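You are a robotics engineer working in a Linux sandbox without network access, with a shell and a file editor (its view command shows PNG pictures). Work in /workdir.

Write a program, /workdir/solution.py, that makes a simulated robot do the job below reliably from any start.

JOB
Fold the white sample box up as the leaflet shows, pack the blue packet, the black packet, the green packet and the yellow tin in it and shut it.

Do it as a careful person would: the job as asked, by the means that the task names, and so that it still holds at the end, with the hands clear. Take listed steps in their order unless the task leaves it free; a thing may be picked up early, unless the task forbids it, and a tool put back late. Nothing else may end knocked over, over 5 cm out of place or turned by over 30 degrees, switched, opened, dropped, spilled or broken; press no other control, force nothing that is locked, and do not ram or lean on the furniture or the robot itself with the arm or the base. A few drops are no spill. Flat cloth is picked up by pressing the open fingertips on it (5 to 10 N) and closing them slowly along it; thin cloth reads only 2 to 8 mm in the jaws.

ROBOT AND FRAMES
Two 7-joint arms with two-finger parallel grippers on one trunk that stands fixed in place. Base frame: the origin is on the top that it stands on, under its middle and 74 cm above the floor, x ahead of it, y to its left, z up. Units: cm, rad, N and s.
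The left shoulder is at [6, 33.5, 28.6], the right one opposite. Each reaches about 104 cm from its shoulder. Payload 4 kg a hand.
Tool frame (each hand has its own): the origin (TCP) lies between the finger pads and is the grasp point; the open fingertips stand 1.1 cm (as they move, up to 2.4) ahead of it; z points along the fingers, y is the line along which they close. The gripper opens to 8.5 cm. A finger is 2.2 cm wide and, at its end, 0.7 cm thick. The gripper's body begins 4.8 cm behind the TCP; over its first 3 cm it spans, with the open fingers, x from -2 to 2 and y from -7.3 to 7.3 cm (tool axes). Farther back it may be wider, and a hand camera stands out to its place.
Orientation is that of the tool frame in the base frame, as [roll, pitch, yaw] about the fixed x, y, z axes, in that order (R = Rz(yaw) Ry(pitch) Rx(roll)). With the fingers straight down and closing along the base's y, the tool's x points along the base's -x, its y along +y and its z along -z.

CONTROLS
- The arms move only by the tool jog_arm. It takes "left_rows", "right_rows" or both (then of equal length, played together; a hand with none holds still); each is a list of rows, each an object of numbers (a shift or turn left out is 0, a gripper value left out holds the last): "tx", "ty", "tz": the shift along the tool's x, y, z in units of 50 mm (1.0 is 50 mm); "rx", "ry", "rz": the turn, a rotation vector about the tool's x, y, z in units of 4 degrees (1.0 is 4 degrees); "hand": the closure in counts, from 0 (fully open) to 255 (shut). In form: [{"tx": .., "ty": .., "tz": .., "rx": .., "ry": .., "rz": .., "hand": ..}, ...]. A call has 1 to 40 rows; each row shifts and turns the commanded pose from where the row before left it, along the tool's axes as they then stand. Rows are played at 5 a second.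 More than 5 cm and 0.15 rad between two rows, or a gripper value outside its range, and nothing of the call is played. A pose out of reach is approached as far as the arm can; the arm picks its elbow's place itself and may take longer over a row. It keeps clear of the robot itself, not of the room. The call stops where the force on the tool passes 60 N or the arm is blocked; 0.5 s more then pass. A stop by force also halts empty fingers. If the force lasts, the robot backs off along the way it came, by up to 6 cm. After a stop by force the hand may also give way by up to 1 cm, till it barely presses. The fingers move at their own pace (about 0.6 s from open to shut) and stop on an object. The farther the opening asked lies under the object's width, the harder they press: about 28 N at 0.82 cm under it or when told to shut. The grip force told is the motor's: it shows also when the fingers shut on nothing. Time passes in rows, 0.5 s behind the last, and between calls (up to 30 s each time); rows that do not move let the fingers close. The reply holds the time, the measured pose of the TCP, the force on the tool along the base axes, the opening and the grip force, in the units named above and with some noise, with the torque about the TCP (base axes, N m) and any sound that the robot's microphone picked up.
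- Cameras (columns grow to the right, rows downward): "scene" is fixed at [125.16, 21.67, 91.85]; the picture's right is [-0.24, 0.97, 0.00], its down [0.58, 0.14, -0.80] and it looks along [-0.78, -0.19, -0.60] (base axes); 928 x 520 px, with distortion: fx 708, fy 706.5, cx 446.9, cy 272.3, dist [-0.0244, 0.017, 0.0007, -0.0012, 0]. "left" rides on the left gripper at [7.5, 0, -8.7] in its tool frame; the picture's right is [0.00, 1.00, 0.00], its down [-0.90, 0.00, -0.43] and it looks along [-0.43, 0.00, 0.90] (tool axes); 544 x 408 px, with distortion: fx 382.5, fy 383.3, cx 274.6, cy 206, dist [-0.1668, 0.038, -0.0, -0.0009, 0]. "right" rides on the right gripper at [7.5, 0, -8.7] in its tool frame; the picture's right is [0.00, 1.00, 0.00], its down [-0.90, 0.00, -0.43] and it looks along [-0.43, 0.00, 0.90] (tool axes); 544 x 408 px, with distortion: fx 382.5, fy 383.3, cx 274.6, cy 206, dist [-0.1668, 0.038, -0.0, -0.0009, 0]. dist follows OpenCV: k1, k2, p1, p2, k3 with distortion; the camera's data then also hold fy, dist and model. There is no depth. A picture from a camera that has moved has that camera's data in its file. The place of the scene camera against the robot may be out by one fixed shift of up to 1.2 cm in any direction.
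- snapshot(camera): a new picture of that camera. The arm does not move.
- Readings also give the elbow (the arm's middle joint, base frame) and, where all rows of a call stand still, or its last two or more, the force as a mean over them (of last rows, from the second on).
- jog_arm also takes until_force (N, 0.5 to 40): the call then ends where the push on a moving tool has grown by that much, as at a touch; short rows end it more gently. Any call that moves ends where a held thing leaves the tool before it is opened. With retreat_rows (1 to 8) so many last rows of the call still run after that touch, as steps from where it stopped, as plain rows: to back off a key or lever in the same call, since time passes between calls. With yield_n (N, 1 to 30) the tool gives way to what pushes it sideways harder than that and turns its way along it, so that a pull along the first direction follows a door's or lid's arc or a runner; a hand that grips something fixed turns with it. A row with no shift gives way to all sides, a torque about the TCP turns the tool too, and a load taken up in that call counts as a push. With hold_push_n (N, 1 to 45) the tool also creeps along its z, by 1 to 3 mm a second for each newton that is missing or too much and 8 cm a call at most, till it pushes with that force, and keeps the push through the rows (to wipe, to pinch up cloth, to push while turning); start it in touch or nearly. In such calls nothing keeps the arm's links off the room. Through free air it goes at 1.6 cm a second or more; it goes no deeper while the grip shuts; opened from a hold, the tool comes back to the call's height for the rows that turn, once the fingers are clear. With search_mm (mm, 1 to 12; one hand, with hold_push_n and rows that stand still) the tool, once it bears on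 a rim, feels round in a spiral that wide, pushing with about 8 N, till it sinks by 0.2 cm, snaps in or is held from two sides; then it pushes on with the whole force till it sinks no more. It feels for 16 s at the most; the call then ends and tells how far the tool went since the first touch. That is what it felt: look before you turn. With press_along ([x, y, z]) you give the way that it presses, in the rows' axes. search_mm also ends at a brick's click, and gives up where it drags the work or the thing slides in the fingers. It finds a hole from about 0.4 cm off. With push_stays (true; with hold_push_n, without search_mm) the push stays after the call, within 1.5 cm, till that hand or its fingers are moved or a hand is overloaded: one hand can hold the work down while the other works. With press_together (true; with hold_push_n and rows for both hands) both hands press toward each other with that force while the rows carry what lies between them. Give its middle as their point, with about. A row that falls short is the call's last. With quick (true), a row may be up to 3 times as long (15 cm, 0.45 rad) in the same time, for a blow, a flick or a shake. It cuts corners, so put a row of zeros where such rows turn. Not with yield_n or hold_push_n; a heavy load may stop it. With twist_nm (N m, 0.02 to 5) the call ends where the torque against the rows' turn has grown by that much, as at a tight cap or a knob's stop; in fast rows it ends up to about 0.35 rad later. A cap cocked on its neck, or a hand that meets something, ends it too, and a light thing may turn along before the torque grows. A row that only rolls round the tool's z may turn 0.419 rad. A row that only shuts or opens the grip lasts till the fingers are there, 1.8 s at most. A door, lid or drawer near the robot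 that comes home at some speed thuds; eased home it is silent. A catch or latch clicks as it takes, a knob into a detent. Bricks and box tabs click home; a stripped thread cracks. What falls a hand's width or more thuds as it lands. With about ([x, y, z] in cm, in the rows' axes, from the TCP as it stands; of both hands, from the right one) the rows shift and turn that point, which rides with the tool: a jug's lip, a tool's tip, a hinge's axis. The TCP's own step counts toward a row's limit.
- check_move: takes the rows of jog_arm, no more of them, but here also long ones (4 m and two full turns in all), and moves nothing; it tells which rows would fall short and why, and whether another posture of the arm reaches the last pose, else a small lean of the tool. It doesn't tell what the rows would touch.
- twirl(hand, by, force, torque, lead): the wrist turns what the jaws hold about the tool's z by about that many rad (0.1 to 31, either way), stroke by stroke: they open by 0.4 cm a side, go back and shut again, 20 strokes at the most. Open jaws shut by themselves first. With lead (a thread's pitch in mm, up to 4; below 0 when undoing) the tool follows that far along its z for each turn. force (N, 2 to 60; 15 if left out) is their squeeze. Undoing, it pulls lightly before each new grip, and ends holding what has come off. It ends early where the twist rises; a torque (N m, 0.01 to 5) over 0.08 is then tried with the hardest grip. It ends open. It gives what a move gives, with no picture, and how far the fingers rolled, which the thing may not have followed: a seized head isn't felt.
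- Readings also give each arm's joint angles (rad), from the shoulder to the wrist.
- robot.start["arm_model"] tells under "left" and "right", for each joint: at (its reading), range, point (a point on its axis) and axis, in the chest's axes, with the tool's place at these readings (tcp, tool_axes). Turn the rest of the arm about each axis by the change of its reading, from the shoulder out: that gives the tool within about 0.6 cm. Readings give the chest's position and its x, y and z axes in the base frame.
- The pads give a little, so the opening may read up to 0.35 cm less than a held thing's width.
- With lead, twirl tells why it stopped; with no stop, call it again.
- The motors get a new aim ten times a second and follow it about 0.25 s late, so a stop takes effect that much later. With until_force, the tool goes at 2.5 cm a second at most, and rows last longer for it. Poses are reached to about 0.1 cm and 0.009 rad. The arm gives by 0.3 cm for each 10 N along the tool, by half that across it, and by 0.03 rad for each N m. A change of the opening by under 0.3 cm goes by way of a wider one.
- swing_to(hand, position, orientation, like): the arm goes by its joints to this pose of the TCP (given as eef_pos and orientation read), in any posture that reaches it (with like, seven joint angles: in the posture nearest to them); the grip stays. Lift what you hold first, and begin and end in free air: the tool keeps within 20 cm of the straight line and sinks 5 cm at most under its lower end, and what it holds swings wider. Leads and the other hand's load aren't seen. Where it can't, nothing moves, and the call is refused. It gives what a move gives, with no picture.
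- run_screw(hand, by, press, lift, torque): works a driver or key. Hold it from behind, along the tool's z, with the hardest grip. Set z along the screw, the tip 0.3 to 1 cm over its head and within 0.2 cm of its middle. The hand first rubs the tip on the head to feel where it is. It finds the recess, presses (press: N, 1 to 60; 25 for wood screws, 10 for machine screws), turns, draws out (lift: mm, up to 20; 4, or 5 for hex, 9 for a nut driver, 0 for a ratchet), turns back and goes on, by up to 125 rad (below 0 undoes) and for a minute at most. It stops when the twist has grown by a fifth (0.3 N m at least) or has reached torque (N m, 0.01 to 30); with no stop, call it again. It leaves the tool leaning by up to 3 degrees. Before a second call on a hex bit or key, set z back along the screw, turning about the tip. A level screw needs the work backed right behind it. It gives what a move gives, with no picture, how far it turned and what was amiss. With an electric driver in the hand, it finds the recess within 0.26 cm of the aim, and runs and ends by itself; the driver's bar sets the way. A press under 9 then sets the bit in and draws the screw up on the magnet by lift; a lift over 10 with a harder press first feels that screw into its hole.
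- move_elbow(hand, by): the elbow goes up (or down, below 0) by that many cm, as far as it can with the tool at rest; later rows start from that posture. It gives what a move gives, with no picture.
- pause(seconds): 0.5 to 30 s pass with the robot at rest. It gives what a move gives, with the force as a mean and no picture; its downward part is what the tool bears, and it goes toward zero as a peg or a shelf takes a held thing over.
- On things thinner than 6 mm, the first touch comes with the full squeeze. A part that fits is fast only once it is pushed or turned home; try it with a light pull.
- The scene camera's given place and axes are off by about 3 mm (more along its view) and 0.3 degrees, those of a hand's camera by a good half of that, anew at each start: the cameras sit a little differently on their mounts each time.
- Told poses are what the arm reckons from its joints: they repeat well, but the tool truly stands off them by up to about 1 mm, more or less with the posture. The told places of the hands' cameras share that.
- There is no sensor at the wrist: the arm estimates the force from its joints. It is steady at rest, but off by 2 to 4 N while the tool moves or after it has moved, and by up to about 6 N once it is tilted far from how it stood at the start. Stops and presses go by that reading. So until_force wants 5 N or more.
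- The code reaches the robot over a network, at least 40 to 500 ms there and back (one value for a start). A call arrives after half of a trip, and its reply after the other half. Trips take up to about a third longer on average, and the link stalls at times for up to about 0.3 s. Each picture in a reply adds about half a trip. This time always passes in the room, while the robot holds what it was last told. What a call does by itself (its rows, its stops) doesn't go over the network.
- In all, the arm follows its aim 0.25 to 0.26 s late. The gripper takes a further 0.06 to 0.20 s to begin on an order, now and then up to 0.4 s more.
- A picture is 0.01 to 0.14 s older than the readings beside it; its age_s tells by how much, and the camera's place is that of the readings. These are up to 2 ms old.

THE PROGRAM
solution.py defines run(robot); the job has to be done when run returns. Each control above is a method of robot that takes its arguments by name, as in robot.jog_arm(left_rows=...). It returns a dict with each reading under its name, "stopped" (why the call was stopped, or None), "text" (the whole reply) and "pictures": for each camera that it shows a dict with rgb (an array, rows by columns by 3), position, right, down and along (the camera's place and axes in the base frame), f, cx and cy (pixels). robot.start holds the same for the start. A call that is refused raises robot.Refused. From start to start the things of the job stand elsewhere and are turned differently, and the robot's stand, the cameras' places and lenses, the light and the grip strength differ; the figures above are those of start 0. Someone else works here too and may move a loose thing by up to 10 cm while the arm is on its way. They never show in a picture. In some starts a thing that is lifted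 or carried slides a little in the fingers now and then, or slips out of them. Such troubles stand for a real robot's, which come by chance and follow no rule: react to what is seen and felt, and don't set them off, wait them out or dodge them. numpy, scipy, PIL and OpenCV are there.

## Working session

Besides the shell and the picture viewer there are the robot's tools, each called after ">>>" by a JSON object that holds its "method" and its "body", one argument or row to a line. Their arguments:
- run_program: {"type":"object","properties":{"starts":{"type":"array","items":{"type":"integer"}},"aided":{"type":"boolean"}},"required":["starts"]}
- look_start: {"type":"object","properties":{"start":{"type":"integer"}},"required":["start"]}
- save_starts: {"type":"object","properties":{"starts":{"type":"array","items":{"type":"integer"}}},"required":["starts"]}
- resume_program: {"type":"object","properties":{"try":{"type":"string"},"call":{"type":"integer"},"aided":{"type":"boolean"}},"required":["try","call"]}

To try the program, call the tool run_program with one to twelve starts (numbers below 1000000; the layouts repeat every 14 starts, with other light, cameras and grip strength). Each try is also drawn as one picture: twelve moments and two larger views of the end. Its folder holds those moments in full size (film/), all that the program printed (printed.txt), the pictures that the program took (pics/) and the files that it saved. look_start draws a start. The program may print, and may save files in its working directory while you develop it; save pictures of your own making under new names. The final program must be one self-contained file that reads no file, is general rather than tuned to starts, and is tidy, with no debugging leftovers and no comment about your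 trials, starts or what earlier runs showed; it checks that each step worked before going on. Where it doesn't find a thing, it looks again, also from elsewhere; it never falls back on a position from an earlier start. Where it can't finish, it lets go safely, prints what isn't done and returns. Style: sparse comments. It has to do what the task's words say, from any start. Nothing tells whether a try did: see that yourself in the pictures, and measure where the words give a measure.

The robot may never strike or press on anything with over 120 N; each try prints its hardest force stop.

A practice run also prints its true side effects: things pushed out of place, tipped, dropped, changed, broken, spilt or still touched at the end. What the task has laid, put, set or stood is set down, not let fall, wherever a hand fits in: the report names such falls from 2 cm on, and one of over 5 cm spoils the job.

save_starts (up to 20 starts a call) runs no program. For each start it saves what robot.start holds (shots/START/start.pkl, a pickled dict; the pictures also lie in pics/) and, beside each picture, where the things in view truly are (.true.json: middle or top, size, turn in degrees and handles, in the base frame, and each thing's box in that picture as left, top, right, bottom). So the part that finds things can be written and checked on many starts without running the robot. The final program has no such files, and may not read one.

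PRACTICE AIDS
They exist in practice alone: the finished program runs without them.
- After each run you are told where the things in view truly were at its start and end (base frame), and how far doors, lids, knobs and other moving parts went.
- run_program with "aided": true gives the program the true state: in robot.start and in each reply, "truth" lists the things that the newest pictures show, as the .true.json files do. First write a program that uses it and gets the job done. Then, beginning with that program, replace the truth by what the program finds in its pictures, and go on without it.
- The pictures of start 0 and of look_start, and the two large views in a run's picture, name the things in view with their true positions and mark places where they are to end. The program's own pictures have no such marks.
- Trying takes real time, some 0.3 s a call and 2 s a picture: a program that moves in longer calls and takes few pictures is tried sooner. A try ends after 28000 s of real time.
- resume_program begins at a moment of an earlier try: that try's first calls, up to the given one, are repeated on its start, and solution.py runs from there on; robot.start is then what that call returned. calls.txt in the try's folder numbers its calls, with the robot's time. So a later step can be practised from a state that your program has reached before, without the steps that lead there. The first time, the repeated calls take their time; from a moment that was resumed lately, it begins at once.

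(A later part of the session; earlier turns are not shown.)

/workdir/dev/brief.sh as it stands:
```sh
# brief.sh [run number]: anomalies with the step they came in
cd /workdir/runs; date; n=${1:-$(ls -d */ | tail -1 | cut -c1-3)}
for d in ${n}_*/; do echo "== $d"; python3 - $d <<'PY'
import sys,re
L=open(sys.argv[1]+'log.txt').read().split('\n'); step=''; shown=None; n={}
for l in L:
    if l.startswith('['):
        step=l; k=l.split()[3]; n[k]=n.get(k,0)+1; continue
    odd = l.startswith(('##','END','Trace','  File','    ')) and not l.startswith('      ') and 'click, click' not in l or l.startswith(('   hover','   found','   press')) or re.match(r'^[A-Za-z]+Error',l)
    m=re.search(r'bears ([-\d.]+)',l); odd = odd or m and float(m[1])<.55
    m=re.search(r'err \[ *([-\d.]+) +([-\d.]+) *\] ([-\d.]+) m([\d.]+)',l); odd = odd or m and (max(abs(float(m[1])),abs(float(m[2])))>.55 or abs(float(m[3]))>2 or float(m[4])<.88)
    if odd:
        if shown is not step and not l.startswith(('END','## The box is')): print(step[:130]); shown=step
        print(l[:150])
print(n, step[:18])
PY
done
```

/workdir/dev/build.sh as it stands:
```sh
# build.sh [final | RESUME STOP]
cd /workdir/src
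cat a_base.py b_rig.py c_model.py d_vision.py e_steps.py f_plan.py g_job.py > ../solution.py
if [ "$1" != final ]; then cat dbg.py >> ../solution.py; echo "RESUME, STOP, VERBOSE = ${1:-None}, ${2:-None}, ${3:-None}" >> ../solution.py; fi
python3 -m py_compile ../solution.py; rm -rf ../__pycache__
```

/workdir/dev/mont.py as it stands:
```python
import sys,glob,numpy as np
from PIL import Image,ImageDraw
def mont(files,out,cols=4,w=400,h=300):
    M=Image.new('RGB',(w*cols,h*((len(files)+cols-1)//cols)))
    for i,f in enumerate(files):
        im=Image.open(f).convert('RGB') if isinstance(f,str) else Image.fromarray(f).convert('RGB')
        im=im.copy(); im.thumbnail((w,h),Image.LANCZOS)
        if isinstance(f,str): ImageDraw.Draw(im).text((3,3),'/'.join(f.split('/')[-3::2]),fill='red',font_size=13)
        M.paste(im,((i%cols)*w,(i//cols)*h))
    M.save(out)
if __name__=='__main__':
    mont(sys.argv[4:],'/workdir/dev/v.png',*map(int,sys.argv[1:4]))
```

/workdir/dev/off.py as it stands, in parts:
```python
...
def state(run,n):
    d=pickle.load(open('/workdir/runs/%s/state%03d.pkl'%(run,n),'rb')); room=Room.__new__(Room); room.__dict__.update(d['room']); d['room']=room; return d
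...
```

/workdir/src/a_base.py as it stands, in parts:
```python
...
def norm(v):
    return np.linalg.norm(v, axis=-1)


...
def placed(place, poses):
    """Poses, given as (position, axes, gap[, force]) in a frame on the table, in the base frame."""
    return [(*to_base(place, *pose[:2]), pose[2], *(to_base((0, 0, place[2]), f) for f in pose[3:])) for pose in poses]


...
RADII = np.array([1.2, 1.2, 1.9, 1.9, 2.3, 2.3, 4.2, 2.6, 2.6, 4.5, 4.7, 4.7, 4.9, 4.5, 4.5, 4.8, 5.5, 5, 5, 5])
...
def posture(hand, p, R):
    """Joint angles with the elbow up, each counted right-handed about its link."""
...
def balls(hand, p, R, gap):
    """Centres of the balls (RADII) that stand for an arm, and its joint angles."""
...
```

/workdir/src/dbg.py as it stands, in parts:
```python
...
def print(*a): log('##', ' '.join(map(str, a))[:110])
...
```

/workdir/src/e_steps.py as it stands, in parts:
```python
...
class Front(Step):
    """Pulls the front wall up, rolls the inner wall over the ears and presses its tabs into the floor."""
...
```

```bash
cd /workdir/dev; cat > t40.py <<'E'
exec(open('off.py').read())
d=state('061_start154',203); place=d['place']; f=Front(); w=f.works[1]
for hi in (2,4):
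    h=w.helpers[hi]; hp=placed(place,h['press'])[1]; hb=balls('right',*hp[:3])[0]
    print('helper',hi,h.foot,np.round(h['press'][1][1][:,2],2),np.round(h['press'][1][1][:,0],2), 'q',posture('right',*hp[:2]))
    for name,st in w.stretches.items():
        out=[]
        for p in placed(place,st):
            b=balls('left',*p[:3])[0]; D=norm(b[:,None]-hb)-RADII[:,None]-RADII; i=np.unravel_index(D.argmin(),D.shape); out.append('%.1f(%d,%d)'%(D.min(),*i))
        print(name,*out)
E
python3 t40.py
```

```text
helper 2 (0, 2.5) [-0.41 -0.41 -0.82] [ 0.58  0.58 -0.57] q [ 1.24  0.82  0.    1.95 -1.26  0.63 -0.66]
scoop 16.5(0,5) 16.0(0,1) 14.7(0,1) 13.2(0,1) 14.0(4,5) 14.0(4,5) 14.0(4,5) 14.0(4,5)
pull 13.3(4,5) 12.3(4,5) 11.2(4,5) 9.6(4,6) 7.7(4,6) 5.5(4,6)
free 9.7(4,6) 13.2(0,5) 11.5(0,5) 11.5(0,5) 11.5(0,5) 16.8(0,5) 17.8(19,12)
roll 17.1(0,5) 13.9(0,5) 11.7(0,5) 9.5(0,5) 7.8(0,5) 6.3(0,3)
tuck 6.0(0,3) 5.4(0,1) 3.4(4,6)
close 3.8(4,6) 4.1(4,6) 4.5(4,6)
hitch 4.5(4,6) 4.7(4,6)
lean 4.4(4,6) 6.2(2,1) 6.0(2,1)
press 6.2(4,3) 6.2(4,3) 6.2(4,3) 6.1(4,3) 6.2(18,12) 5.8(4,3) 6.1(4,3)
harder 6.1(4,3) 6.1(4,3) 6.1(4,3) 6.2(18,12) 5.8(4,2) 6.1(4,3)
ease 5.8(2,1) 5.8(2,1) 6.0(2,1)
leave 5.4(2,1) 5.4(2,1) 5.7(2,3) 6.6(0,3) 8.1(18,12)
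helper 4 (0, 4) [ 0.41 -0.41 -0.82] [-0.58  0.58 -0.57] q [0.54 0.76 0.   2.2  1.97 0.52 0.3 ]
scoop 17.9(0,4) 17.5(0,0) 16.2(0,0) 14.7(0,0) 15.4(4,4) 15.4(4,4) 15.4(4,4) 15.4(4,4)
pull 14.6(4,4) 13.6(4,4) 12.4(4,4) 10.9(4,6) 9.0(4,6) 6.7(4,6)
free 11.0(4,6) 14.6(0,4) 12.9(0,4) 12.9(0,4) 12.9(0,4) 18.1(0,4) 20.9(0,4)
roll 18.5(0,4) 15.2(0,4) 13.0(0,4) 10.8(0,4) 9.0(0,4) 7.6(0,2)
tuck 7.4(0,2) 6.7(2,2) 4.7(4,6)
close 5.1(4,6) 5.5(4,6) 5.8(4,6)
hitch 5.9(4,6) 6.0(4,6)
lean 5.7(4,6) 2.9(4,4) 2.9(4,4)
press 2.9(4,4) 2.9(4,4) 2.9(4,4) 2.9(4,4) 3.3(4,4) 2.5(4,4) 2.9(4,4)
harder 2.9(4,4) 2.9(4,4) 2.9(4,4) 3.4(4,4) 2.4(4,4) 2.9(4,4)
ease 2.9(4,4) 2.9(4,4) 2.9(4,4)
leave 2.9(4,4) 2.9(4,4) 3.0(4,4) 4.6(4,4) 8.1(4,4)
```

```bash
cd /workdir; sh dev/build.sh; tail -1 solution.py
```

```text
RESUME, STOP, VERBOSE = None, None, None
```

>>> {"method": "run_program", "body": {
  "starts": [172,173,174,175,177,181,171,176,169,179],
  "aided": true
}}

```text
start 172: the program ran to its end; ended at 1615 s after 501 calls; force stops 2, the hardest at 60 N; side effects: none; picture: runs/069_start172/film.png
truly, at the start (base frame, cm): white sample box middle [23.4, -28.4, 0.2], turned 43.0 degrees; blue packet middle [43.9, -49.1, 1.0], turned -65.0 degrees; white sample box inside top [23.3, -28.2, 0.3], turned 43.0 degrees; black packet middle [36.5, -51.3, 0.9], turned -43.0 degrees; green packet middle [45.0, -19.1, 1.0], turned 74.0 degrees; yellow tin middle [25.6, -57.4, 0.9], turned 0.0 degrees; white sample box right front ear middle [38.6, -28.1, 0.2], turned to -0.0 degrees (shut 90.0, open 0.0); white sample box inner wall middle [34.4, -40.0, 0.2], turned to -0.0 degrees (shut 90.0, open 0.0); white sample box wall top middle [32.4, -37.9, 0.2], turned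 to -0.0 degrees (shut 90.0, open 0.0); white sample box front wall middle [30.4, -35.8, 0.2], turned to -0.0 degrees (shut 90.0, open 0.0); white sample box right side middle [31.6, -20.7, 0.2], turned to -0.0 degrees (shut 90.0, open 0.0); leaflet middle [27.0, 8.3, 13.3], turned -55.0 degrees; white sample box right back ear middle [24.5, -13.3, 0.2], turned to 0.0 degrees (shut 90.0, open 0.0); white sample box left side middle [15.3, -36.1, 0.2], turned to 0.0 degrees (shut 90.0, open 0.0); white sample box back wall middle [16.4, -20.9, 0.2], turned to -0.0 degrees (shut 90.0, open 0.0)
truly, at the end (base frame, cm): white sample box middle [39.4, -32.3, 0.2], turned 91.0 degrees; blue packet middle [14.0, 0.1, 1.0], turned 150.0 degrees; white sample box inside top [39.2, -32.3, 0.3], turned 91.0 degrees; black packet middle [11.8, -10.2, 0.9], turned 30.0 degrees; yellow tin middle [25.1, -57.3, 0.9], turned 6.0 degrees; white sample box inner wall middle [48.7, -32.2, 5.9], turned to 49.4 degrees (shut 90.0, open 0.0); white sample box left side middle [39.5, -41.2, 2.7], turned to 86.4 degrees (shut 90.0, open 0.0); white sample box left front ear middle [47.1, -38.1, 2.9], turned to 84.3 degrees (shut 90.0, open 0.0); white sample box left back ear middle [31.9, -38.4, 2.9], turned to 85.3 degrees (shut 90.0, open 0.0); white sample box wall top middle [50.7, -32.2, 4.1], turned to 48.5 degrees (shut 90.0, open 0.0); white sample box front wall middle [48.9, -32.2, 1.9], turned to 44.0 degrees (shut 90.0, open 0.0); white sample box right front ear middle [46.9, -26.3, 2.9], turned to 85.0 degrees (shut 90.0, open 0.0); white sample box right back ear middle [31.8, -26.4, 2.9], turned to 85.8 degrees (shut 90.0, open 0.0); white sample box right side middle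 [39.3, -23.5, 2.7], turned to 86.0 degrees (shut 90.0, open 0.0); white sample box back wall middle [29.2, -32.5, 0.2], turned to 0.0 degrees (shut 90.0, open 0.0); white sample box left lid wing middle [19.3, -42.7, 0.2], turned to 0.1 degrees (shut 90.0, open 0.0)
truly, parts that move: white sample box right front ear turns from 90 (shut) to 0 (open) degrees: -0 at the start, -27.9 to 158.7 on the way, 85 at the end; white sample box inner wall turns from 90 (shut) to 0 (open) degrees: -0 at the start, -0 to 98.5 on the way, 49.4 at the end; white sample box wall top turns from 90 (shut) to 0 (open) degrees: -0 at the start, -0.8 to 89.6 on the way, 48.5 at the end; white sample box front wall turns from 90 (shut) to 0 (open) degrees: -0 at the start, -0.4 to 90.6 on the way, 44 at the end; white sample box right side turns from 90 (shut) to 0 (open) degrees: -0 at the start, -0 to 146.8 on the way, 86 at the end; white sample box right back ear turns from 90 (shut) to 0 (open) degrees: 0 at the start, -27.9 to 155.6 on the way, 85.8 at the end; white sample box left side turns from 90 (shut) to 0 (open) degrees: 0 at the start, 0 to 147.5 on the way, 86.4 at the end; white sample box back wall turns from 90 (shut) to 0 (open) degrees: -0 at the start, -0.5 to 3.6 on the way, 0 at the end

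start 173: the program ran to its end; ended at 1678 s after 611 calls; force stops 0; side effects: none; picture: runs/069_start173/film.png
truly, at the start (base frame, cm): white sample box middle [13.4, -16.3, 0.2], turned 33.0 degrees; blue packet middle [28.7, -50.5, 1.0], turned 32.0 degrees; white sample box inside top [13.4, -16.1, 0.3], turned 33.0 degrees; black packet middle [31.7, -34.6, 0.9], turned -74.0 degrees; green packet middle [39.3, -39.4, 1.0], turned -49.0 degrees; white sample box right front ear middle [28.4, -18.8, 0.2], turned to -0.0 degrees (shut 90.0, open 0.0); white sample box inner wall middle [22.1, -29.6, 0.2], turned to -0.0 degrees (shut 90.0, open 0.0); leaflet middle [26.2, 8.8, 13.3], turned -49.0 degrees; white sample box wall top middle [20.6, -27.3, 0.2], turned to -0.0 degrees (shut 90.0, open 0.0); white sample box front wall middle [19.0, -24.8, 0.2], turned to -0.0 degrees (shut 90.0, open 0.0); white sample box right side middle [22.9, -10.2, 0.2], turned to -0.0 degrees (shut 90.0, open 0.0)
truly, at the end (base frame, cm): white sample box middle [43.8, -24.0, 0.2], turned 157.0 degrees; white sample box inside top [43.7, -24.1, 0.3], turned 157.0 degrees; green packet middle [41.8, -19.8, 1.3], turned 67.0 degrees; white sample box back wall middle [40.8, -31.0, 2.7], turned to 89.7 degrees (shut 90.0, open 0.0); white sample box lid middle [43.6, -24.4, 5.3], turned to 90.3 degrees (shut 90.0, open 0.0); white sample box left lid wing middle [51.1, -27.3, 3.3], turned to 95.5 degrees (shut 90.0, open 0.0); white sample box left side middle [51.8, -27.4, 2.7], turned to 89.2 degrees (shut 90.0, open 0.0); white sample box right lid wing middle [36.4, -20.9, 3.3], turned to 95.0 degrees (shut 90.0, open 0.0); white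 sample box wall top middle [46.7, -17.2, 5.3], turned to 77.0 degrees (shut 90.0, open 0.0); white sample box right side middle [35.8, -20.5, 2.7], turned to 89.2 degrees (shut 90.0, open 0.0); white sample box lid flap middle [46.5, -17.9, 3.1], turned to 89.9 degrees (shut 90.0, open 0.0); white sample box inner wall middle [46.6, -17.6, 2.9], turned to 102.0 degrees (shut 90.0, open 0.0); white sample box front wall middle [46.9, -16.9, 2.7], turned to 89.6 degrees (shut 90.0, open 0.0)
truly, parts that move: white sample box right front ear turns from 90 (shut) to 0 (open) degrees: -0 at the start, -27.9 to 156.9 on the way, 89.6 at the end; white sample box inner wall turns from 90 (shut) to 0 (open) degrees: -0 at the start, -0.1 to 121.3 on the way, 102 at the end; white sample box wall top turns from 90 (shut) to 0 (open) degrees: -0 at the start, -0.2 to 80.7 on the way, 77 at the end; white sample box front wall turns from 90 (shut) to 0 (open) degrees: -0 at the start, -0.1 to 90.6 on the way, 89.6 at the end; white sample box right side turns from 90 (shut) to 0 (open) degrees: -0 at the start, -0 to 146.8 on the way, 89.2 at the end; white sample box right lid wing turns from 90 (shut) to 0 (open) degrees: 0 at the start, 0 to 169.9 on the way, 95 at the end; white sample box right back ear turns from 90 (shut) to 0 (open) degrees: 0 at the start, -27.9 to 156.4 on the way, 89.6 at the end; white sample box back wall turns from 90 (shut) to 0 (open) degrees: -0 at the start, -0.4 to 90.5 on the way, 89.7 at the end

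start 174: the program ran to its end; ended at 940 s after 358 calls; force stops 0; side effects: none; picture: runs/069_start174/film.png
truly, at the start (base frame, cm): white sample box middle [51.4, 2.6, 0.2], turned -157.0 degrees; blue packet middle [55.5, 30.8, 1.0], turned 26.0 degrees; white sample box inside top [51.5, 2.4, 0.3], turned -157.0 degrees; black packet middle [55.7, 39.6, 0.9], turned 57.0 degrees; green packet middle [41.2, 34.3, 1.0], turned 163.0 degrees; yellow tin middle [31.4, 30.2, 0.9], turned -103.0 degrees; leaflet middle [18.5, -4.0, 13.3], turned 88.0 degrees; white sample box right side middle [41.1, -1.8, 0.2], turned to -0.0 degrees (shut 90.0, open 0.0); white sample box right front ear middle [37.1, 7.6, 0.2], turned to -0.0 degrees (shut 90.0, open 0.0); white sample box front wall middle [47.4, 12.0, 0.2], turned to -0.0 degrees (shut 90.0, open 0.0); white sample box right back ear middle [45.1, -11.2, 0.2], turned to 0.0 degrees (shut 90.0, open 0.0); white sample box wall top middle [46.3, 14.6, 0.2], turned to -0.0 degrees (shut 90.0, open 0.0); white sample box inner wall middle [45.2, 17.3, 0.2], turned to -0.0 degrees (shut 90.0, open 0.0); white sample box back wall middle [55.4, -6.8, 0.2], turned to -0.0 degrees (shut 90.0, open 0.0); white sample box left side middle [61.7, 7.0, 0.2], turned to -0.0 degrees (shut 90.0, open 0.0); white sample box left front ear middle [57.7, 16.4, 0.2], turned to -0.0 degrees (shut 90.0, open 0.0)
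truly, at the end (base frame, cm): white sample box middle [56.7, -1.7, 0.2], turned 171.0 degrees; blue packet middle [60.3, 0.2, 1.3], turned -99.0 degrees; white sample box inside top [56.7, -1.9, 0.3], turned 171.0 degrees; black packet middle [52.8, -4.6, 1.2], turned -99.0 degrees; green packet middle [54.2, 1.8, 1.3], turned -100.0 degrees; red suction cup middle [43.0, -44.0, 0.9], turned -90.0 degrees; black nozzle holder middle [37.0, -53.0, 2.6], turned -90.0 degrees; green seal ring middle [49.0, -53.0, 1.5], turned -90.0 degrees; seal rest middle [49.0, -53.0, 0.8], turned 90.0 degrees
truly, parts that move: white sample box right side turns from 90 (shut) to 0 (open) degrees: -0 at the start, -0 to 148.9 on the way, 89.2 at the end; white sample box right front ear turns from 90 (shut) to 0 (open) degrees: -0 at the start, -36.7 to 154.7 on the way, 89.6 at the end; white sample box front wall turns from 90 (shut) to 0 (open) degrees: -0 at the start, -0.1 to 90.6 on the way, 89.4 at the end; white sample box right back ear turns from 90 (shut) to 0 (open) degrees: 0 at the start, -36.7 to 153 on the way, 89.6 at the end; white sample box wall top turns from 90 (shut) to 0 (open) degrees: -0 at the start, -0 to 90.6 on the way, 88 at the end; white sample box inner wall turns from 90 (shut) to 0 (open) degrees: -0 at the start, -0 to 100.9 on the way, 91.2 at the end; white sample box back wall turns from 90 (shut) to 0 (open) degrees: -0 at the start, -0.6 to 90.5 on the way, 89.4 at the end; white sample box left side turns from 90 (shut) to 0 (open) degrees: -0 at the start, -0 to 146.7 on the way, 89.2 at the end

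start 175: the program ran to its end; ended at 1107 s after 377 calls; force stops 0; side effects: none; picture: runs/069_start175/film.png
truly, at the start (base frame, cm): white sample box middle [52.2, 13.5, 0.2], turned 177.0 degrees; blue packet middle [45.0, 42.5, 1.0], turned 176.0 degrees; white sample box inside top [52.2, 13.3, 0.3], turned 177.0 degrees; black packet middle [42.9, 56.3, 0.9], turned 22.0 degrees; green packet middle [53.5, 51.1, 1.0], turned 156.0 degrees; yellow tin middle [61.8, 44.5, 0.9], turned -1.0 degrees; white sample box right back ear middle [40.5, 3.9, 0.2], turned to 0.0 degrees (shut 90.0, open 0.0); white sample box right lid wing middle [41.1, -6.2, 0.2], turned to 0.0 degrees (shut 90.0, open 0.0); white sample box right side middle [41.0, 14.0, 0.2], turned to -0.0 degrees (shut 90.0, open 0.0); leaflet middle [16.5, -5.2, 13.3], turned 90.0 degrees; white sample box back wall middle [51.7, 3.3, 0.2], turned to -0.0 degrees (shut 90.0, open 0.0); white sample box lid middle [51.2, -6.4, 0.2], turned to -0.0 degrees (shut 90.0, open 0.0); white sample box right front ear middle [41.5, 24.3, 0.2], turned to -0.0 degrees (shut 90.0, open 0.0); white sample box lid flap middle [50.8, -15.6, 0.2], turned to 0.0 degrees (shut 90.0, open 0.0); white sample box left back ear middle [62.9, 2.8, 0.2], turned to 0.0 degrees (shut 90.0, open 0.0); white sample box front wall middle [52.7, 23.7, 0.2], turned to -0.0 degrees (shut 90.0, open 0.0)
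truly, at the end (base frame, cm): yellow tin middle [59.1, -7.5, 1.2], turned -100.0 degrees; black nozzle holder middle [37.0, -43.0, 2.6], turned -90.0 degrees; red suction cup middle [43.0, -34.0, 0.9], turned -90.0 degrees; green seal ring middle [49.0, -43.0, 1.5], turned -90.0 degrees; seal rest middle [49.0, -43.0, 0.8], turned 90.0 degrees; grey end plate middle [41.0, -64.0, 1.8], turned 90.0 degrees
truly, parts that move: white sample box right back ear turns from 90 (shut) to 0 (open) degrees: 0 at the start, -27.9 to 151.9 on the way, 89.6 at the end; white sample box right lid wing turns from 90 (shut) to 0 (open) degrees: 0 at the start, 0 to 168.5 on the way, 95.3 at the end; white sample box right side turns from 90 (shut) to 0 (open) degrees: -0 at the start, -0 to 146.7 on the way, 89.2 at the end; white sample box back wall turns from 90 (shut) to 0 (open) degrees: -0 at the start, -0.3 to 90.5 on the way, 90 at the end; white sample box lid turns from 90 (shut) to 0 (open) degrees: -0 at the start, -0.4 to 90.3 on the way, 90.3 at the end; white sample box right front ear turns from 90 (shut) to 0 (open) degrees: -0 at the start, -27.9 to 152.6 on the way, 89.6 at the end; white sample box lid flap turns from 90 (shut) to 0 (open) degrees: 0 at the start, 0 to 114.7 on the way, 89.9 at the end; white sample box left back ear turns from 90 (shut) to 0 (open) degrees: 0 at the start, -26.3 to 154.7 on the way, 89.6 at the end

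start 177: the program ran to its end; ended at 1183 s after 389 calls; force stops 0; side effects: none; picture: runs/069_start177/film.png
truly, at the start (base frame, cm): white sample box middle [50.6, 11.6, 0.2], turned 160.0 degrees; blue packet middle [59.4, 45.3, 1.0], turned -92.0 degrees; white sample box inside top [50.6, 11.4, 0.3], turned 160.0 degrees; black packet middle [52.9, 36.4, 0.9], turned 36.0 degrees; green packet middle [32.2, 41.6, 1.0], turned -13.0 degrees; yellow tin middle [50.1, 53.6, 0.9], turned -165.0 degrees; leaflet middle [19.9, -4.7, 13.3], turned 92.0 degrees; white sample box right back ear middle [36.7, 5.8, 0.2], turned to 0.0 degrees (shut 90.0, open 0.0); white sample box right lid wing middle [34.2, -4.1, 0.2], turned to 0.0 degrees (shut 90.0, open 0.0); white sample box back wall middle [47.2, 2.0, 0.2], turned to -0.0 degrees (shut 90.0, open 0.0); white sample box right side middle [40.1, 15.4, 0.2], turned to -0.0 degrees (shut 90.0, open 0.0); white sample box lid middle [43.9, -7.2, 0.2], turned to -0.0 degrees (shut 90.0, open 0.0); white sample box lid flap middle [40.8, -15.9, 0.2], turned to 0.0 degrees (shut 90.0, open 0.0); white sample box right front ear middle [43.5, 25.0, 0.2], turned to -0.0 degrees (shut 90.0, open 0.0); white sample box left back ear middle [57.7, -1.8, 0.2], turned to 0.0 degrees (shut 90.0, open 0.0); white sample box left lid wing middle [53.4, -10.9, 0.2], turned to 0.0 degrees (shut 90.0, open 0.0)
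truly, at the end (base frame, cm): white sample box middle [54.9, -1.2, 0.2], turned 170.0 degrees; blue packet middle [58.6, -0.1, 1.3], turned 80.0 degrees; white sample box inside top [54.9, -1.4, 0.3], turned 170.0 degrees; black packet middle [51.0, -4.2, 1.2], turned -99.0 degrees; green packet middle [52.2, 1.8, 1.3], turned -99.0 degrees; yellow tin middle [56.6, -5.8, 1.2], turned 156.0 degrees; black nozzle holder middle [37.0, -43.0, 2.6], turned -90.0 degrees; red suction cup middle [43.0, -34.0, 0.9], turned -90.0 degrees; green seal ring middle [49.0, -43.0, 1.5], turned -90.0 degrees; seal rest middle [49.0, -43.0, 0.8], turned 90.0 degrees; grey end plate middle [41.0, -64.0, 1.8], turned 90.0 degrees
truly, parts that move: white sample box right back ear turns from 90 (shut) to 0 (open) degrees: 0 at the start, -25.2 to 153.9 on the way, 89.6 at the end; white sample box right lid wing turns from 90 (shut) to 0 (open) degrees: 0 at the start, 0 to 165.7 on the way, 94.2 at the end; white sample box back wall turns from 90 (shut) to 0 (open) degrees: -0 at the start, -0.2 to 90.5 on the way, 90 at the end; white sample box right side turns from 90 (shut) to 0 (open) degrees: -0 at the start, -0 to 145.3 on the way, 89.3 at the end; white sample box lid turns from 90 (shut) to 0 (open) degrees: -0 at the start, -0.5 to 91.1 on the way, 91.1 at the end; white sample box lid flap turns from 90 (shut) to 0 (open) degrees: 0 at the start, 0 to 116 on the way, 89.2 at the end; white sample box right front ear turns from 90 (shut) to 0 (open) degrees: -0 at the start, -25.2 to 156.5 on the way, 89.6 at the end; white sample box left back ear turns from 90 (shut) to 0 (open) degrees: 0 at the start, -26 to 152.3 on the way, 89.6 at the end

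start 181: the program ran to its end; ended at 955 s after 363 calls; force stops 0; side effects: none; picture: runs/069_start181/film.png
truly, at the start (base frame, cm): white sample box middle [47.9, 13.3, 0.2], turned -173.0 degrees; blue packet middle [37.2, 46.2, 1.0], turned -60.0 degrees; white sample box inside top [48.0, 13.1, 0.3], turned -173.0 degrees; black packet middle [45.3, 37.4, 0.9], turned -130.0 degrees; green packet middle [55.3, 44.0, 1.0], turned 177.0 degrees; yellow tin middle [57.2, 52.9, 0.9], turned -38.0 degrees; leaflet middle [17.4, 0.6, 13.3], turned 92.0 degrees; white sample box right back ear middle [38.1, 1.8, 0.2], turned to 0.0 degrees (shut 90.0, open 0.0); white sample box right side middle [36.8, 11.9, 0.2], turned to -0.0 degrees (shut 90.0, open 0.0); white sample box back wall middle [49.2, 3.1, 0.2], turned to -0.0 degrees (shut 90.0, open 0.0); white sample box right lid wing middle [40.3, -8.1, 0.2], turned to 0.0 degrees (shut 90.0, open 0.0); white sample box right front ear middle [35.6, 22.1, 0.2], turned to -0.0 degrees (shut 90.0, open 0.0); white sample box lid middle [50.4, -6.5, 0.2], turned to -0.0 degrees (shut 90.0, open 0.0); white sample box front wall middle [46.7, 23.4, 0.2], turned to -0.0 degrees (shut 90.0, open 0.0); white sample box wall top middle [46.3, 26.3, 0.2], turned to -0.0 degrees (shut 90.0, open 0.0); white sample box left back ear middle [60.3, 4.5, 0.2], turned to 0.0 degrees (shut 90.0, open 0.0)
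truly, at the end (base frame, cm): white sample box middle [54.4, 1.9, 0.2], turned 177.0 degrees; black nozzle holder middle [37.0, -43.0, 2.6], turned -90.0 degrees; red suction cup middle [43.0, -34.0, 0.9], turned -90.0 degrees; green seal ring middle [49.0, -43.0, 1.5], turned -90.0 degrees; seal rest middle [49.0, -43.0, 0.8], turned 90.0 degrees; grey end plate middle [41.0, -64.0, 1.8], turned 90.0 degrees
truly, parts that move: white sample box right back ear turns from 90 (shut) to 0 (open) degrees: 0 at the start, -29.9 to 152.5 on the way, 89.6 at the end; white sample box right side turns from 90 (shut) to 0 (open) degrees: -0 at the start, -0 to 147.4 on the way, 89 at the end; white sample box back wall turns from 90 (shut) to 0 (open) degrees: -0 at the start, -0.2 to 90.5 on the way, 89.9 at the end; white sample box right lid wing turns from 90 (shut) to 0 (open) degrees: 0 at the start, 0 to 169.7 on the way, 94.7 at the end; white sample box right front ear turns from 90 (shut) to 0 (open) degrees: -0 at the start, -29.9 to 154 on the way, 89.6 at the end; white sample box lid turns from 90 (shut) to 0 (open) degrees: -0 at the start, -0.4 to 90.3 on the way, 90.3 at the end; white sample box front wall turns from 90 (shut) to 0 (open) degrees: -0 at the start, -0.1 to 90.6 on the way, 89.5 at the end; white sample box wall top turns from 90 (shut) to 0 (open) degrees: -0 at the start, -0.1 to 85.9 on the way, 82.2 at the end

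start 171: the program ran to its end; ended at 1085 s after 370 calls; force stops 0; side effects: none; picture: runs/069_start171/film.png
truly, at the start (base frame, cm): white sample box middle [52.5, 17.0, 0.2], turned 176.0 degrees; blue packet middle [46.6, 55.0, 1.0], turned 81.0 degrees; white sample box inside top [52.5, 16.9, 0.3], turned 176.0 degrees; black packet middle [49.0, 46.0, 0.9], turned 76.0 degrees; green packet middle [37.4, 41.7, 1.0], turned -86.0 degrees; yellow tin middle [57.4, 53.3, 0.9], turned 143.0 degrees; leaflet middle [18.8, 3.8, 13.3], turned 100.0 degrees; white sample box right back ear middle [40.6, 7.8, 0.2], turned to 0.0 degrees (shut 90.0, open 0.0); white sample box right lid wing middle [40.9, -2.4, 0.2], turned to 0.0 degrees (shut 90.0, open 0.0); white sample box right side middle [41.4, 17.9, 0.2], turned to -0.0 degrees (shut 90.0, open 0.0); white sample box back wall middle [51.8, 6.8, 0.2], turned to -0.0 degrees (shut 90.0, open 0.0); white sample box lid middle [51.0, -2.8, 0.2], turned to -0.0 degrees (shut 90.0, open 0.0); white sample box right front ear middle [42.2, 28.1, 0.2], turned to -0.0 degrees (shut 90.0, open 0.0); white sample box lid flap middle [50.3, -12.0, 0.2], turned to 0.0 degrees (shut 90.0, open 0.0); white sample box left back ear middle [62.9, 6.0, 0.2], turned to 0.0 degrees (shut 90.0, open 0.0); white sample box left lid wing middle [61.1, -3.9, 0.2], turned to 0.0 degrees (shut 90.0, open 0.0)
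truly, at the end (base frame, cm): white sample box middle [54.7, 3.0, 0.2], turned 176.0 degrees; black nozzle holder middle [37.0, -43.0, 2.6], turned -90.0 degrees; red suction cup middle [42.4, -34.3, 0.9], turned -101.0 degrees; green seal ring middle [49.0, -43.0, 1.5], turned -90.0 degrees; seal rest middle [49.0, -43.0, 0.8], turned 90.0 degrees; grey end plate middle [41.0, -64.0, 1.8], turned 90.0 degrees
truly, parts that move: white sample box right back ear turns from 90 (shut) to 0 (open) degrees: 0 at the start, -25.9 to 154.7 on the way, 89.6 at the end; white sample box right lid wing turns from 90 (shut) to 0 (open) degrees: 0 at the start, 0 to 169.8 on the way, 96.1 at the end; white sample box right side turns from 90 (shut) to 0 (open) degrees: -0 at the start, -0 to 145.6 on the way, 89.3 at the end; white sample box back wall turns from 90 (shut) to 0 (open) degrees: -0 at the start, -0.2 to 90.5 on the way, 89.3 at the end; white sample box lid turns from 90 (shut) to 0 (open) degrees: -0 at the start, -0.3 to 91.3 on the way, 91.3 at the end; white sample box right front ear turns from 90 (shut) to 0 (open) degrees: -0 at the start, -26 to 155.5 on the way, 89.6 at the end; white sample box lid flap turns from 90 (shut) to 0 (open) degrees: 0 at the start, 0 to 116.1 on the way, 88.8 at the end; white sample box left back ear turns from 90 (shut) to 0 (open) degrees: 0 at the start, -27.6 to 154.5 on the way, 89.6 at the end

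start 176: the program ran to its end; ended at 1245 s after 411 calls; force stops 0; side effects: none; picture: runs/069_start176/film.png
truly, at the start (base frame, cm): white sample box middle [23.9, 0.4, 0.2], turned 161.0 degrees; blue packet middle [46.9, 22.1, 1.0], turned -132.0 degrees; white sample box inside top [23.8, 0.2, 0.3], turned 161.0 degrees; black packet middle [39.3, 15.0, 0.9], turned 98.0 degrees; green packet middle [23.9, 27.3, 1.0], turned -176.0 degrees; yellow tin middle [41.2, 29.8, 0.9], turned 13.0 degrees; white sample box left front ear middle [37.8, 6.4, 0.2], turned to -0.0 degrees (shut 90.0, open 0.0); white sample box left side middle [34.5, -3.3, 0.2], turned to 0.0 degrees (shut 90.0, open 0.0); white sample box front wall middle [27.2, 10.1, 0.2], turned to -0.0 degrees (shut 90.0, open 0.0); white sample box wall top middle [28.1, 12.8, 0.2], turned to -0.0 degrees (shut 90.0, open 0.0); white sample box inner wall middle [29.1, 15.5, 0.2], turned to -0.0 degrees (shut 90.0, open 0.0); white sample box left back ear middle [31.1, -12.9, 0.2], turned to 0.0 degrees (shut 90.0, open 0.0); white sample box back wall middle [20.5, -9.3, 0.2], turned to -0.0 degrees (shut 90.0, open 0.0); white sample box right front ear middle [16.6, 13.7, 0.2], turned to -0.0 degrees (shut 90.0, open 0.0); white sample box right side middle [13.3, 4.1, 0.2], turned to -0.0 degrees (shut 90.0, open 0.0); white sample box left lid wing middle [26.9, -22.0, 0.2], turned to 0.0 degrees (shut 90.0, open 0.0)
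truly, at the end (base frame, cm): white sample box middle [36.1, 13.8, 0.2], turned -59.0 degrees; white sample box left back ear middle [39.4, 22.5, 2.7], turned to 89.6 degrees (shut 90.0, open 0.0); white sample box left lid wing middle [32.1, 20.8, 3.2], turned to 93.5 degrees (shut 90.0, open 0.0); white sample box left side middle [31.6, 21.2, 2.7], turned to 89.3 degrees (shut 90.0, open 0.0); white sample box back wall middle [42.7, 17.7, 2.7], turned to 89.7 degrees (shut 90.0, open 0.0); white sample box lid middle [36.5, 14.1, 5.1], turned to 91.3 degrees (shut 90.0, open 0.0)
truly, parts that move: white sample box left front ear turns from 90 (shut) to 0 (open) degrees: -0 at the start, -27.9 to 154 on the way, 89.6 at the end; white sample box left side turns from 90 (shut) to 0 (open) degrees: 0 at the start, 0 to 146.7 on the way, 89.3 at the end; white sample box front wall turns from 90 (shut) to 0 (open) degrees: -0 at the start, -0.3 to 90.7 on the way, 89.5 at the end; white sample box wall top turns from 90 (shut) to 0 (open) degrees: -0 at the start, -1.1 to 84.3 on the way, 80.6 at the end; white sample box inner wall turns from 90 (shut) to 0 (open) degrees: -0 at the start, -0 to 109.7 on the way, 98.5 at the end; white sample box left back ear turns from 90 (shut) to 0 (open) degrees: 0 at the start, -27.9 to 153.9 on the way, 89.6 at the end; white sample box back wall turns from 90 (shut) to 0 (open) degrees: -0 at the start, -0.4 to 90.5 on the way, 89.7 at the end; white sample box right front ear turns from 90 (shut) to 0 (open) degrees: -0 at the start, -27.9 to 154 on the way, 89.6 at the end

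start 169: the program ran to its end; ended at 1396 s after 494 calls; force stops 0; side effects: none; picture: runs/069_start169/film.png
truly, at the start (base frame, cm): white sample box middle [17.0, -4.1, 0.2], turned -160.0 degrees; blue packet middle [24.3, 20.4, 1.0], turned 63.0 degrees; white sample box inside top [17.1, -4.2, 0.3], turned -160.0 degrees; black packet middle [17.2, 39.5, 0.9], turned 168.0 degrees; green packet middle [8.2, 20.2, 1.0], turned -164.0 degrees; yellow tin middle [17.0, 29.1, 0.9], turned 103.0 degrees; white sample box left side middle [27.5, -0.2, 0.2], turned to -0.0 degrees (shut 90.0, open 0.0); white sample box left front ear middle [23.9, 9.4, 0.2], turned to -0.0 degrees (shut 90.0, open 0.0); white sample box left back ear middle [31.1, -9.7, 0.2], turned to 0.0 degrees (shut 90.0, open 0.0); white sample box left lid wing middle [33.6, -19.5, 0.2], turned to -0.0 degrees (shut 90.0, open 0.0); white sample box front wall middle [13.4, 5.5, 0.2], turned to -0.0 degrees (shut 90.0, open 0.0); white sample box wall top middle [12.4, 8.2, 0.2], turned to -0.0 degrees (shut 90.0, open 0.0); white sample box back wall middle [20.6, -13.7, 0.2], turned to -0.0 degrees (shut 90.0, open 0.0); white sample box inner wall middle [11.4, 10.9, 0.2], turned to -0.0 degrees (shut 90.0, open 0.0)
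truly, at the end (base frame, cm): white sample box middle [24.6, -29.1, 0.2], turned -179.0 degrees; blue packet middle [27.0, -30.6, 1.3], turned 0.0 degrees; white sample box inside top [24.6, -29.3, 0.3], turned -179.0 degrees; black packet middle [20.6, -27.1, 1.2], turned 92.0 degrees; green packet middle [26.7, -25.8, 1.3], turned 180.0 degrees; yellow tin middle [20.1, -33.8, 1.2], turned -167.0 degrees; white sample box left back ear middle [30.5, -36.4, 2.7], turned to 89.6 degrees (shut 90.0, open 0.0); white sample box left lid wing middle [32.6, -29.2, 3.2], turned to 96.1 degrees (shut 90.0, open 0.0); white sample box left side middle [33.2, -29.0, 2.7], turned to 89.3 degrees (shut 90.0, open 0.0); white sample box lid middle [24.6, -29.7, 5.2], turned to 91.4 degrees (shut 90.0, open 0.0); white sample box back wall middle [24.7, -36.8, 2.7], turned to 89.3 degrees (shut 90.0, open 0.0); white sample box wall top middle [24.4, -21.8, 5.3], turned to 76.8 degrees (shut 90.0, open 0.0); white sample box right back ear middle [18.9, -36.6, 2.7], turned to 89.6 degrees (shut 90.0, open 0.0); white sample box lid flap middle [24.4, -22.6, 3.0], turned to 88.7 degrees (shut 90.0, open 0.0); white sample box inner wall middle [24.4, -22.2, 2.9], turned to 102.2 degrees (shut 90.0, open 0.0); white sample box front wall middle [24.4, -21.5, 2.7], turned to 89.6 degrees (shut 90.0, open 0.0)
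truly, parts that move: white sample box left side turns from 90 (shut) to 0 (open) degrees: -0 at the start, -0 to 146.8 on the way, 89.3 at the end; white sample box left front ear turns from 90 (shut) to 0 (open) degrees: -0 at the start, -27.9 to 157.3 on the way, 89.6 at the end; white sample box left back ear turns from 90 (shut) to 0 (open) degrees: 0 at the start, -27.9 to 156.4 on the way, 89.6 at the end; white sample box left lid wing turns from 90 (shut) to 0 (open) degrees: -0 at the start, -0 to 171 on the way, 96.1 at the end; white sample box front wall turns from 90 (shut) to 0 (open) degrees: -0 at the start, -0.2 to 90.6 on the way, 89.6 at the end; white sample box wall top turns from 90 (shut) to 0 (open) degrees: -0 at the start, -0 to 80.3 on the way, 76.8 at the end; white sample box back wall turns from 90 (shut) to 0 (open) degrees: -0 at the start, -1 to 90.5 on the way, 89.3 at the end; white sample box inner wall turns from 90 (shut) to 0 (open) degrees: -0 at the start, -0.1 to 112 on the way, 102.2 at the end

start 179: the program ran to its end; ended at 1202 s after 413 calls; force stops 0; side effects: none; picture: runs/069_start179/film.png
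truly, at the start (base frame, cm): white sample box middle [19.9, -7.7, 0.2], turned -161.0 degrees; blue packet middle [28.6, 16.1, 1.0], turned 104.0 degrees; white sample box inside top [19.9, -7.9, 0.3], turned -161.0 degrees; black packet middle [27.9, 28.1, 0.9], turned -35.0 degrees; green packet middle [1.5, 24.2, 1.0], turned -175.0 degrees; yellow tin middle [17.9, 22.7, 0.9], turned 78.0 degrees; white sample box left front ear middle [27.2, 5.6, 0.2], turned to -0.0 degrees (shut 90.0, open 0.0); white sample box left side middle [30.5, -4.1, 0.2], turned to 0.0 degrees (shut 90.0, open 0.0); white sample box left back ear middle [33.8, -13.8, 0.2], turned to 0.0 degrees (shut 90.0, open 0.0); white sample box front wall middle [16.6, 2.0, 0.2], turned to -0.0 degrees (shut 90.0, open 0.0); white sample box wall top middle [15.7, 4.7, 0.2], turned to -0.0 degrees (shut 90.0, open 0.0); white sample box inner wall middle [14.8, 7.4, 0.2], turned to -0.0 degrees (shut 90.0, open 0.0); white sample box back wall middle [23.2, -17.4, 0.2], turned to -0.0 degrees (shut 90.0, open 0.0); white sample box left lid wing middle [36.0, -23.6, 0.2], turned to 0.0 degrees (shut 90.0, open 0.0); white sample box right front ear middle [6.0, -1.6, 0.2], turned to -0.0 degrees (shut 90.0, open 0.0); white sample box right side middle [9.3, -11.3, 0.2], turned to -0.0 degrees (shut 90.0, open 0.0)
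truly, at the end (base frame, cm): white sample box middle [25.7, -25.8, 0.2], turned -144.0 degrees; blue packet middle [26.7, -21.7, 1.3], turned 127.0 degrees; white sample box inside top [25.8, -25.9, 0.3], turned -144.0 degrees; black packet middle [24.7, -30.5, 1.2], turned 125.0 degrees; green packet middle [21.3, -24.8, 1.3], turned 126.0 degrees; yellow tin middle [30.6, -27.9, 1.2], turned 111.0 degrees; white sample box back wall middle [30.2, -32.0, 2.7], turned to 89.9 degrees (shut 90.0, open 0.0); white sample box left back ear middle [34.7, -28.4, 2.7], turned to 89.6 degrees (shut 90.0, open 0.0); white sample box lid middle [26.0, -26.2, 5.2], turned to 90.8 degrees (shut 90.0, open 0.0); white sample box right back ear middle [25.3, -35.2, 2.7], turned to 89.6 degrees (shut 90.0, open 0.0); white sample box left lid wing middle [32.4, -21.3, 3.2], turned to 94.2 degrees (shut 90.0, open 0.0); white sample box left side middle [32.8, -20.7, 2.7], turned to 89.3 degrees (shut 90.0, open 0.0); white sample box right lid wing middle [19.4, -30.6, 3.2], turned to 96.6 degrees (shut 90.0, open 0.0); white sample box right side middle [18.7, -30.9, 2.7], turned to 89.3 degrees (shut 90.0, open 0.0); white sample box wall top middle [21.4, -19.8, 5.3], turned to 77.9 degrees (shut 90.0, open 0.0); white sample box lid flap middle [21.8, -20.4, 3.0], turned to 89.3 degrees (shut 90.0, open 0.0)
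truly, parts that move: white sample box left front ear turns from 90 (shut) to 0 (open) degrees: -0 at the start, -29 to 153.1 on the way, 89.6 at the end; white sample box left side turns from 90 (shut) to 0 (open) degrees: 0 at the start, 0 to 147.2 on the way, 89.3 at the end; white sample box left back ear turns from 90 (shut) to 0 (open) degrees: 0 at the start, -28.9 to 152.9 on the way, 89.6 at the end; white sample box front wall turns from 90 (shut) to 0 (open) degrees: -0 at the start, -0.1 to 90.6 on the way, 89.6 at the end; white sample box wall top turns from 90 (shut) to 0 (open) degrees: -0 at the start, -0.5 to 82.3 on the way, 77.9 at the end; white sample box inner wall turns from 90 (shut) to 0 (open) degrees: -0 at the start, -0 to 120.3 on the way, 101.1 at the end; white sample box back wall turns from 90 (shut) to 0 (open) degrees: -0 at the start, -0.6 to 90.5 on the way, 89.9 at the end; white sample box left lid wing turns from 90 (shut) to 0 (open) degrees: 0 at the start, 0 to 166.2 on the way, 94.2 at the end
```

```bash
cd /workdir; sh dev/brief.sh | grep -v "^   found\|hover False\|FOLD lid"
```

```text
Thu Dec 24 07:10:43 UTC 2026
== 069_start169/
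[138 376s 476r] PARK blue packet right db0.0 [24. 20. 63.] -> [ 24. -68.  90.] err [0.1 0. ]
     wound 145 right [ 1.82 -0.51 -2.91  1.99 -0.18  0.67 -2.55] [ 24.21 -67.97   9.8 ]
[148 415s 520r] SLIDE left [-9.  0.  5.] 0.0 to [  25.7    5.4 -178.5] 6
     swing 151 right [ 1.24  0.03 -2.65  1.65  0.02  1.51 -0.1 ]
[324 927s 1056r] PACK blue packet right db2.5 [ 24. -68.  90.] -> [ 11. -16. 142.] err [-0.1 -0.2]
     >> 332 jog_arm stopped in row 14 (right hand): the force on the tool changed by as much as was asked
[348 990s 1120r] DRAG green packet right db0.5 [ 8. 20. 17.] -> [12. 20. 17.]
[356 1013s 1143r] DRAG green packet right db0.5 [11. 20. 18.] -> [15. 19. 18.]
[363 1029s 1158r] DRAG green packet right db0.0 [13. 19. 15.] -> [17. 19. 15.]
[372 1056s 1181r] DRAG green packet right db0.0 [16. 19. 16.] -> [20. 19. 16.]
## Setback: the fold stands at only 45 degrees
## The box is folded, packed and shut.
END 1555r bw=89 fw=90 iw=102 lbe=90 lfe=90 llwng=96 ls=89 l=91 lf=89 rbe=85 rfe=90 rlwng=96 rs=89 wt=77
{'survey': 1, 'FOLD': 13, 'SLIDE': 9, 'PARK': 2, 'PACK': 4, 'DRAG': 4} [450 1276s 1425r] 
== 069_start171/
## The box is folded, packed and shut.
END 1235r bw=89 fw=90 iw=94 lbe=90 lfe=90 llwng=97 ls=89 l=91 lf=89 rbe=90 rfe=90 rlwng=96 rs=89 wt=85
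{'survey': 1, 'FOLD': 13, 'SLIDE': 3, 'PACK': 4} [335 984s 1113r] F
== 069_start172/
[248 786s 871r] FOLD front right 1 2
     >> 262 jog_arm stopped in row 7 (left hand): the force on the tool passed its limit at 60 N (the readings are from after the stop)
## Setback: the right hand stopped: stopped in row 7 (left hand): the force on the tool passed its limit at 60 N 
[274 862s 944r] FOLD front right 1 2
     >> 290 jog_arm stopped in row 2 (left hand): the force on the tool passed its limit at 60 N (the readings are from after the stop)
## Setback: the right hand stopped: stopped in row 2 (left hand): the force on the tool passed its limit at 60 N 
[302 941s 1035r] FOLD front right 1 2
## Setback: the inner wall does not fold down
[337 1054s 1165r] FOLD front right 1 2
## Setback: the inner wall does not fold down
[369 1169s 1302r] FOLD front right 1 2
## Setback: the inner wall does not fold down
[402 1279s 1439r] FOLD front right 1 2
## Setback: the inner wall does not fold down
[435 1397s 1574r] FOLD front right 1 2
## Setback: the inner wall does not fold down
[470 1511s 1711r] FOLD front right 1 2
## Setback: the inner wall does not fold down
## Stopped, as the inner wall does not fold down. Not done: front, ('wing', -1), ('wing', 1), flap, blue packet, 
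END 1813r fw=44 iw=49 lbe=85 lfe=84 ls=86 rbe=86 rfe=84 rs=86 wt=48
{'survey': 1, 'SLIDE': 6, 'FOLD': 15, 'PARK': 3} [470 1511s 1711r] 
== 069_start173/
[74 162s 206r] PARK green packet right db0.0 [ 39. -39. 130.] -> [ 42. -50.   0.] err [-0.05  0.  ]
     >> 80 jog_arm heard: thud | stopped in row 16 (right hand): the held thing left the tool
## Setback: the arms stopped on their way: stopped in row 16 (right hand): the held thing left the tool; the comm
[110 248s 280r] PARK green packet right db0.0 [ 41. -46. 133.] -> [ 42. -50.   0.] err [ 0.61 -2.45]
[210 539s 617r] PARK black packet right db2.0 [ 44. -16.   0.] -> [ 34. -50.  30.] err [-0.3  0.1]
     >> 217 jog_arm stopped in row 14 (right hand): the force on the tool changed by as much as was asked
[245 640s 733r] PARK black packet right db0.5 [ 34. -50.  30.] -> [ 14. -14.  60.] err [0.  0.1]
     >> 253 jog_arm stopped in row 15 (right hand): the force on the tool changed by as much as was asked
[255 675s 773r] PARK green packet right db0.0 [ 42. -50.   0.] -> [14. -2.  0.] err [-0.3  0. ]
     >> 262 jog_arm stopped in row 14 (right hand): the force on the tool changed by as much as was asked
[352 972s 1114r] PARK yellow tin right db0.5 [ 22. -46. 270.] -> [ 20.  -8. 120.] err [0.  0.1]
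## Setback: the arms stopped on their way: stopped in row 30 (right hand): the held thing left the tool; the comm
[375 1034s 1186r] PARK yellow tin left db0.0 [ 20. -21. 270.] -> [ 46. -12.   0.] err [-0.89  3.04]
   look at [ 43.8 -23.9 154.5] err [ 0.02 -0.04] -2.5 m0.98 n2 lid=89 | bw=90 fw=90 iw=102 llwng=96 l=90 lf=90 rlwng=95 wt=77
## The box is folded, packed and shut.
END 1925r bw=90 fw=90 iw=102 lbe=90 lfe=90 llwng=96 ls=89 l=90 lf=90 rbe=90 rfe=90 rlwng=95 rs=89 wt=77
{'survey': 1, 'PARK': 14, 'SLIDE': 13, 'FOLD': 15, 'PACK': 4} [576 1591s 1833r] 
== 069_start174/
## The box is folded, packed and shut.
END 1088r bw=89 fw=89 iw=91 lbe=90 lfe=90 llwng=96 ls=89 l=91 lf=89 rbe=90 rfe=90 rlwng=93 rs=89 wt=88
{'survey': 1, 'FOLD': 13, 'SLIDE': 2, 'PACK': 4} [322 841s 971r] FO
== 069_start175/
[280 836s 945r] PACK green packet left db0.0 [ 54.  51. 157.] -> [ 55.   1. 259.] err [0.1 0. ]
## Setback: the green packet is not between the fingers
[295 877s 978r] PACK green packet left db0.0 [ 54.  51. 157.] -> [ 55.   1. 258.] err [ 7.5 -1.1]
## The box is folded, packed and shut.
END 1241r bw=90 fw=90 iw=98 lbe=90 lfe=90 llwng=95 ls=89 l=90 lf=90 rbe=90 rfe=90 rlwng=95 rs=89 wt=81
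{'survey': 1, 'FOLD': 13, 'SLIDE': 2, 'PACK': 6} [341 1003s 1113r] 
== 069_start176/
[56 173s 281r] SLIDE right [-9.  0.  5.] 0.0 to [  35.9    4.6 -109.1] 10
[310 970s 1239r] PACK blue packet left db0.0 [ 12. -12.   0.] -> [ 33.  15. 570.] err [0.1 0. ]
     >> 318 jog_arm stopped in row 14 (left hand): the force on the tool changed by as much as was asked
## The box is folded, packed and shut.
END 1547r bw=90 fw=90 iw=98 lbe=90 lfe=90 llwng=94 ls=89 l=91 lf=89 rbe=90 rfe=90 rlwng=96 rs=89 wt=81
{'survey': 1, 'FOLD': 15, 'PARK': 4, 'SLIDE': 3, 'PACK': 4} [376 1150s 1435r] 
== 069_start177/
[32 97s 146r] FOLD s- left 0 11
[53 165s 202r] FOLD s+ right 0 11
[77 240s 270r] FOLD e-- left 1 0
[96 296s 321r] FOLD e-+ right 0 0
[131 393s 425r] FOLD e++ right 0 0
## The box is folded, packed and shut.
END 1284r bw=90 fw=90 iw=99 lbe=90 lfe=90 llwng=98 ls=89 l=91 lf=89 rbe=90 rfe=90 rlwng=94 rs=89 wt=80
{'survey': 1, 'FOLD': 14, 'PARK': 1, 'SLIDE': 2, 'PACK': 4} [353 1067s 1142r] 
== 069_start179/
[283 807s 925r] PACK black packet right db0.5 [ 28.  28. 324.] -> [ 31. -29. 625.] err [0.3 0. ]
     >> 293 jog_arm stopped in row 14 (right hand): the force on the tool changed by as much as was asked
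[297 849s 960r] DRAG green packet right db1.0 [ 1. 25.  0.] -> [ 9. 18.  0.]
     >> 301 jog_arm stopped in row 9 (right hand): the force on the tool changed by as much as was asked
[304 876s 984r] DRAG green packet left db1.0 [ 4. 22.  6.] -> [ 4. 18.  6.]
[313 907s 1014r] PACK green packet right db1.0 [ 4. 20.  2.] -> [ 31. -35. 446.] err [-0.1  0.1]
     >> 323 jog_arm stopped in row 15 (right hand): the force on the tool changed by as much as was asked
[327 945s 1047r] PACK yellow tin left db1.0 [18. 23.  0.] -> [ 26. -27. 535.] err [-0.05  0.3 ]
     >> 335 jog_arm stopped in row 14 (left hand): the force on the tool changed by as much as was asked
## The box is folded, packed and shut.
END 1365r bw=90 fw=90 iw=101 lbe=90 lfe=90 llwng=94 ls=89 l=91 lf=89 rbe=90 rfe=90 rlwng=97 rs=89 wt=78
{'survey': 1, 'FOLD': 13, 'SLIDE': 5, 'PACK': 4, 'DRAG': 2} [376 1094s 1223r] 
== 069_start181/
## The box is folded, packed and shut.
END 1104r bw=90 fw=90 iw=97 lbe=90 lfe=90 llwng=95 ls=89 l=90 lf=90 rbe=90 rfe=90 rlwng=95 rs=89 wt=82
{'survey': 1, 'FOLD': 13, 'SLIDE': 2, 'PACK': 4} [328 874s 997r] FO
```

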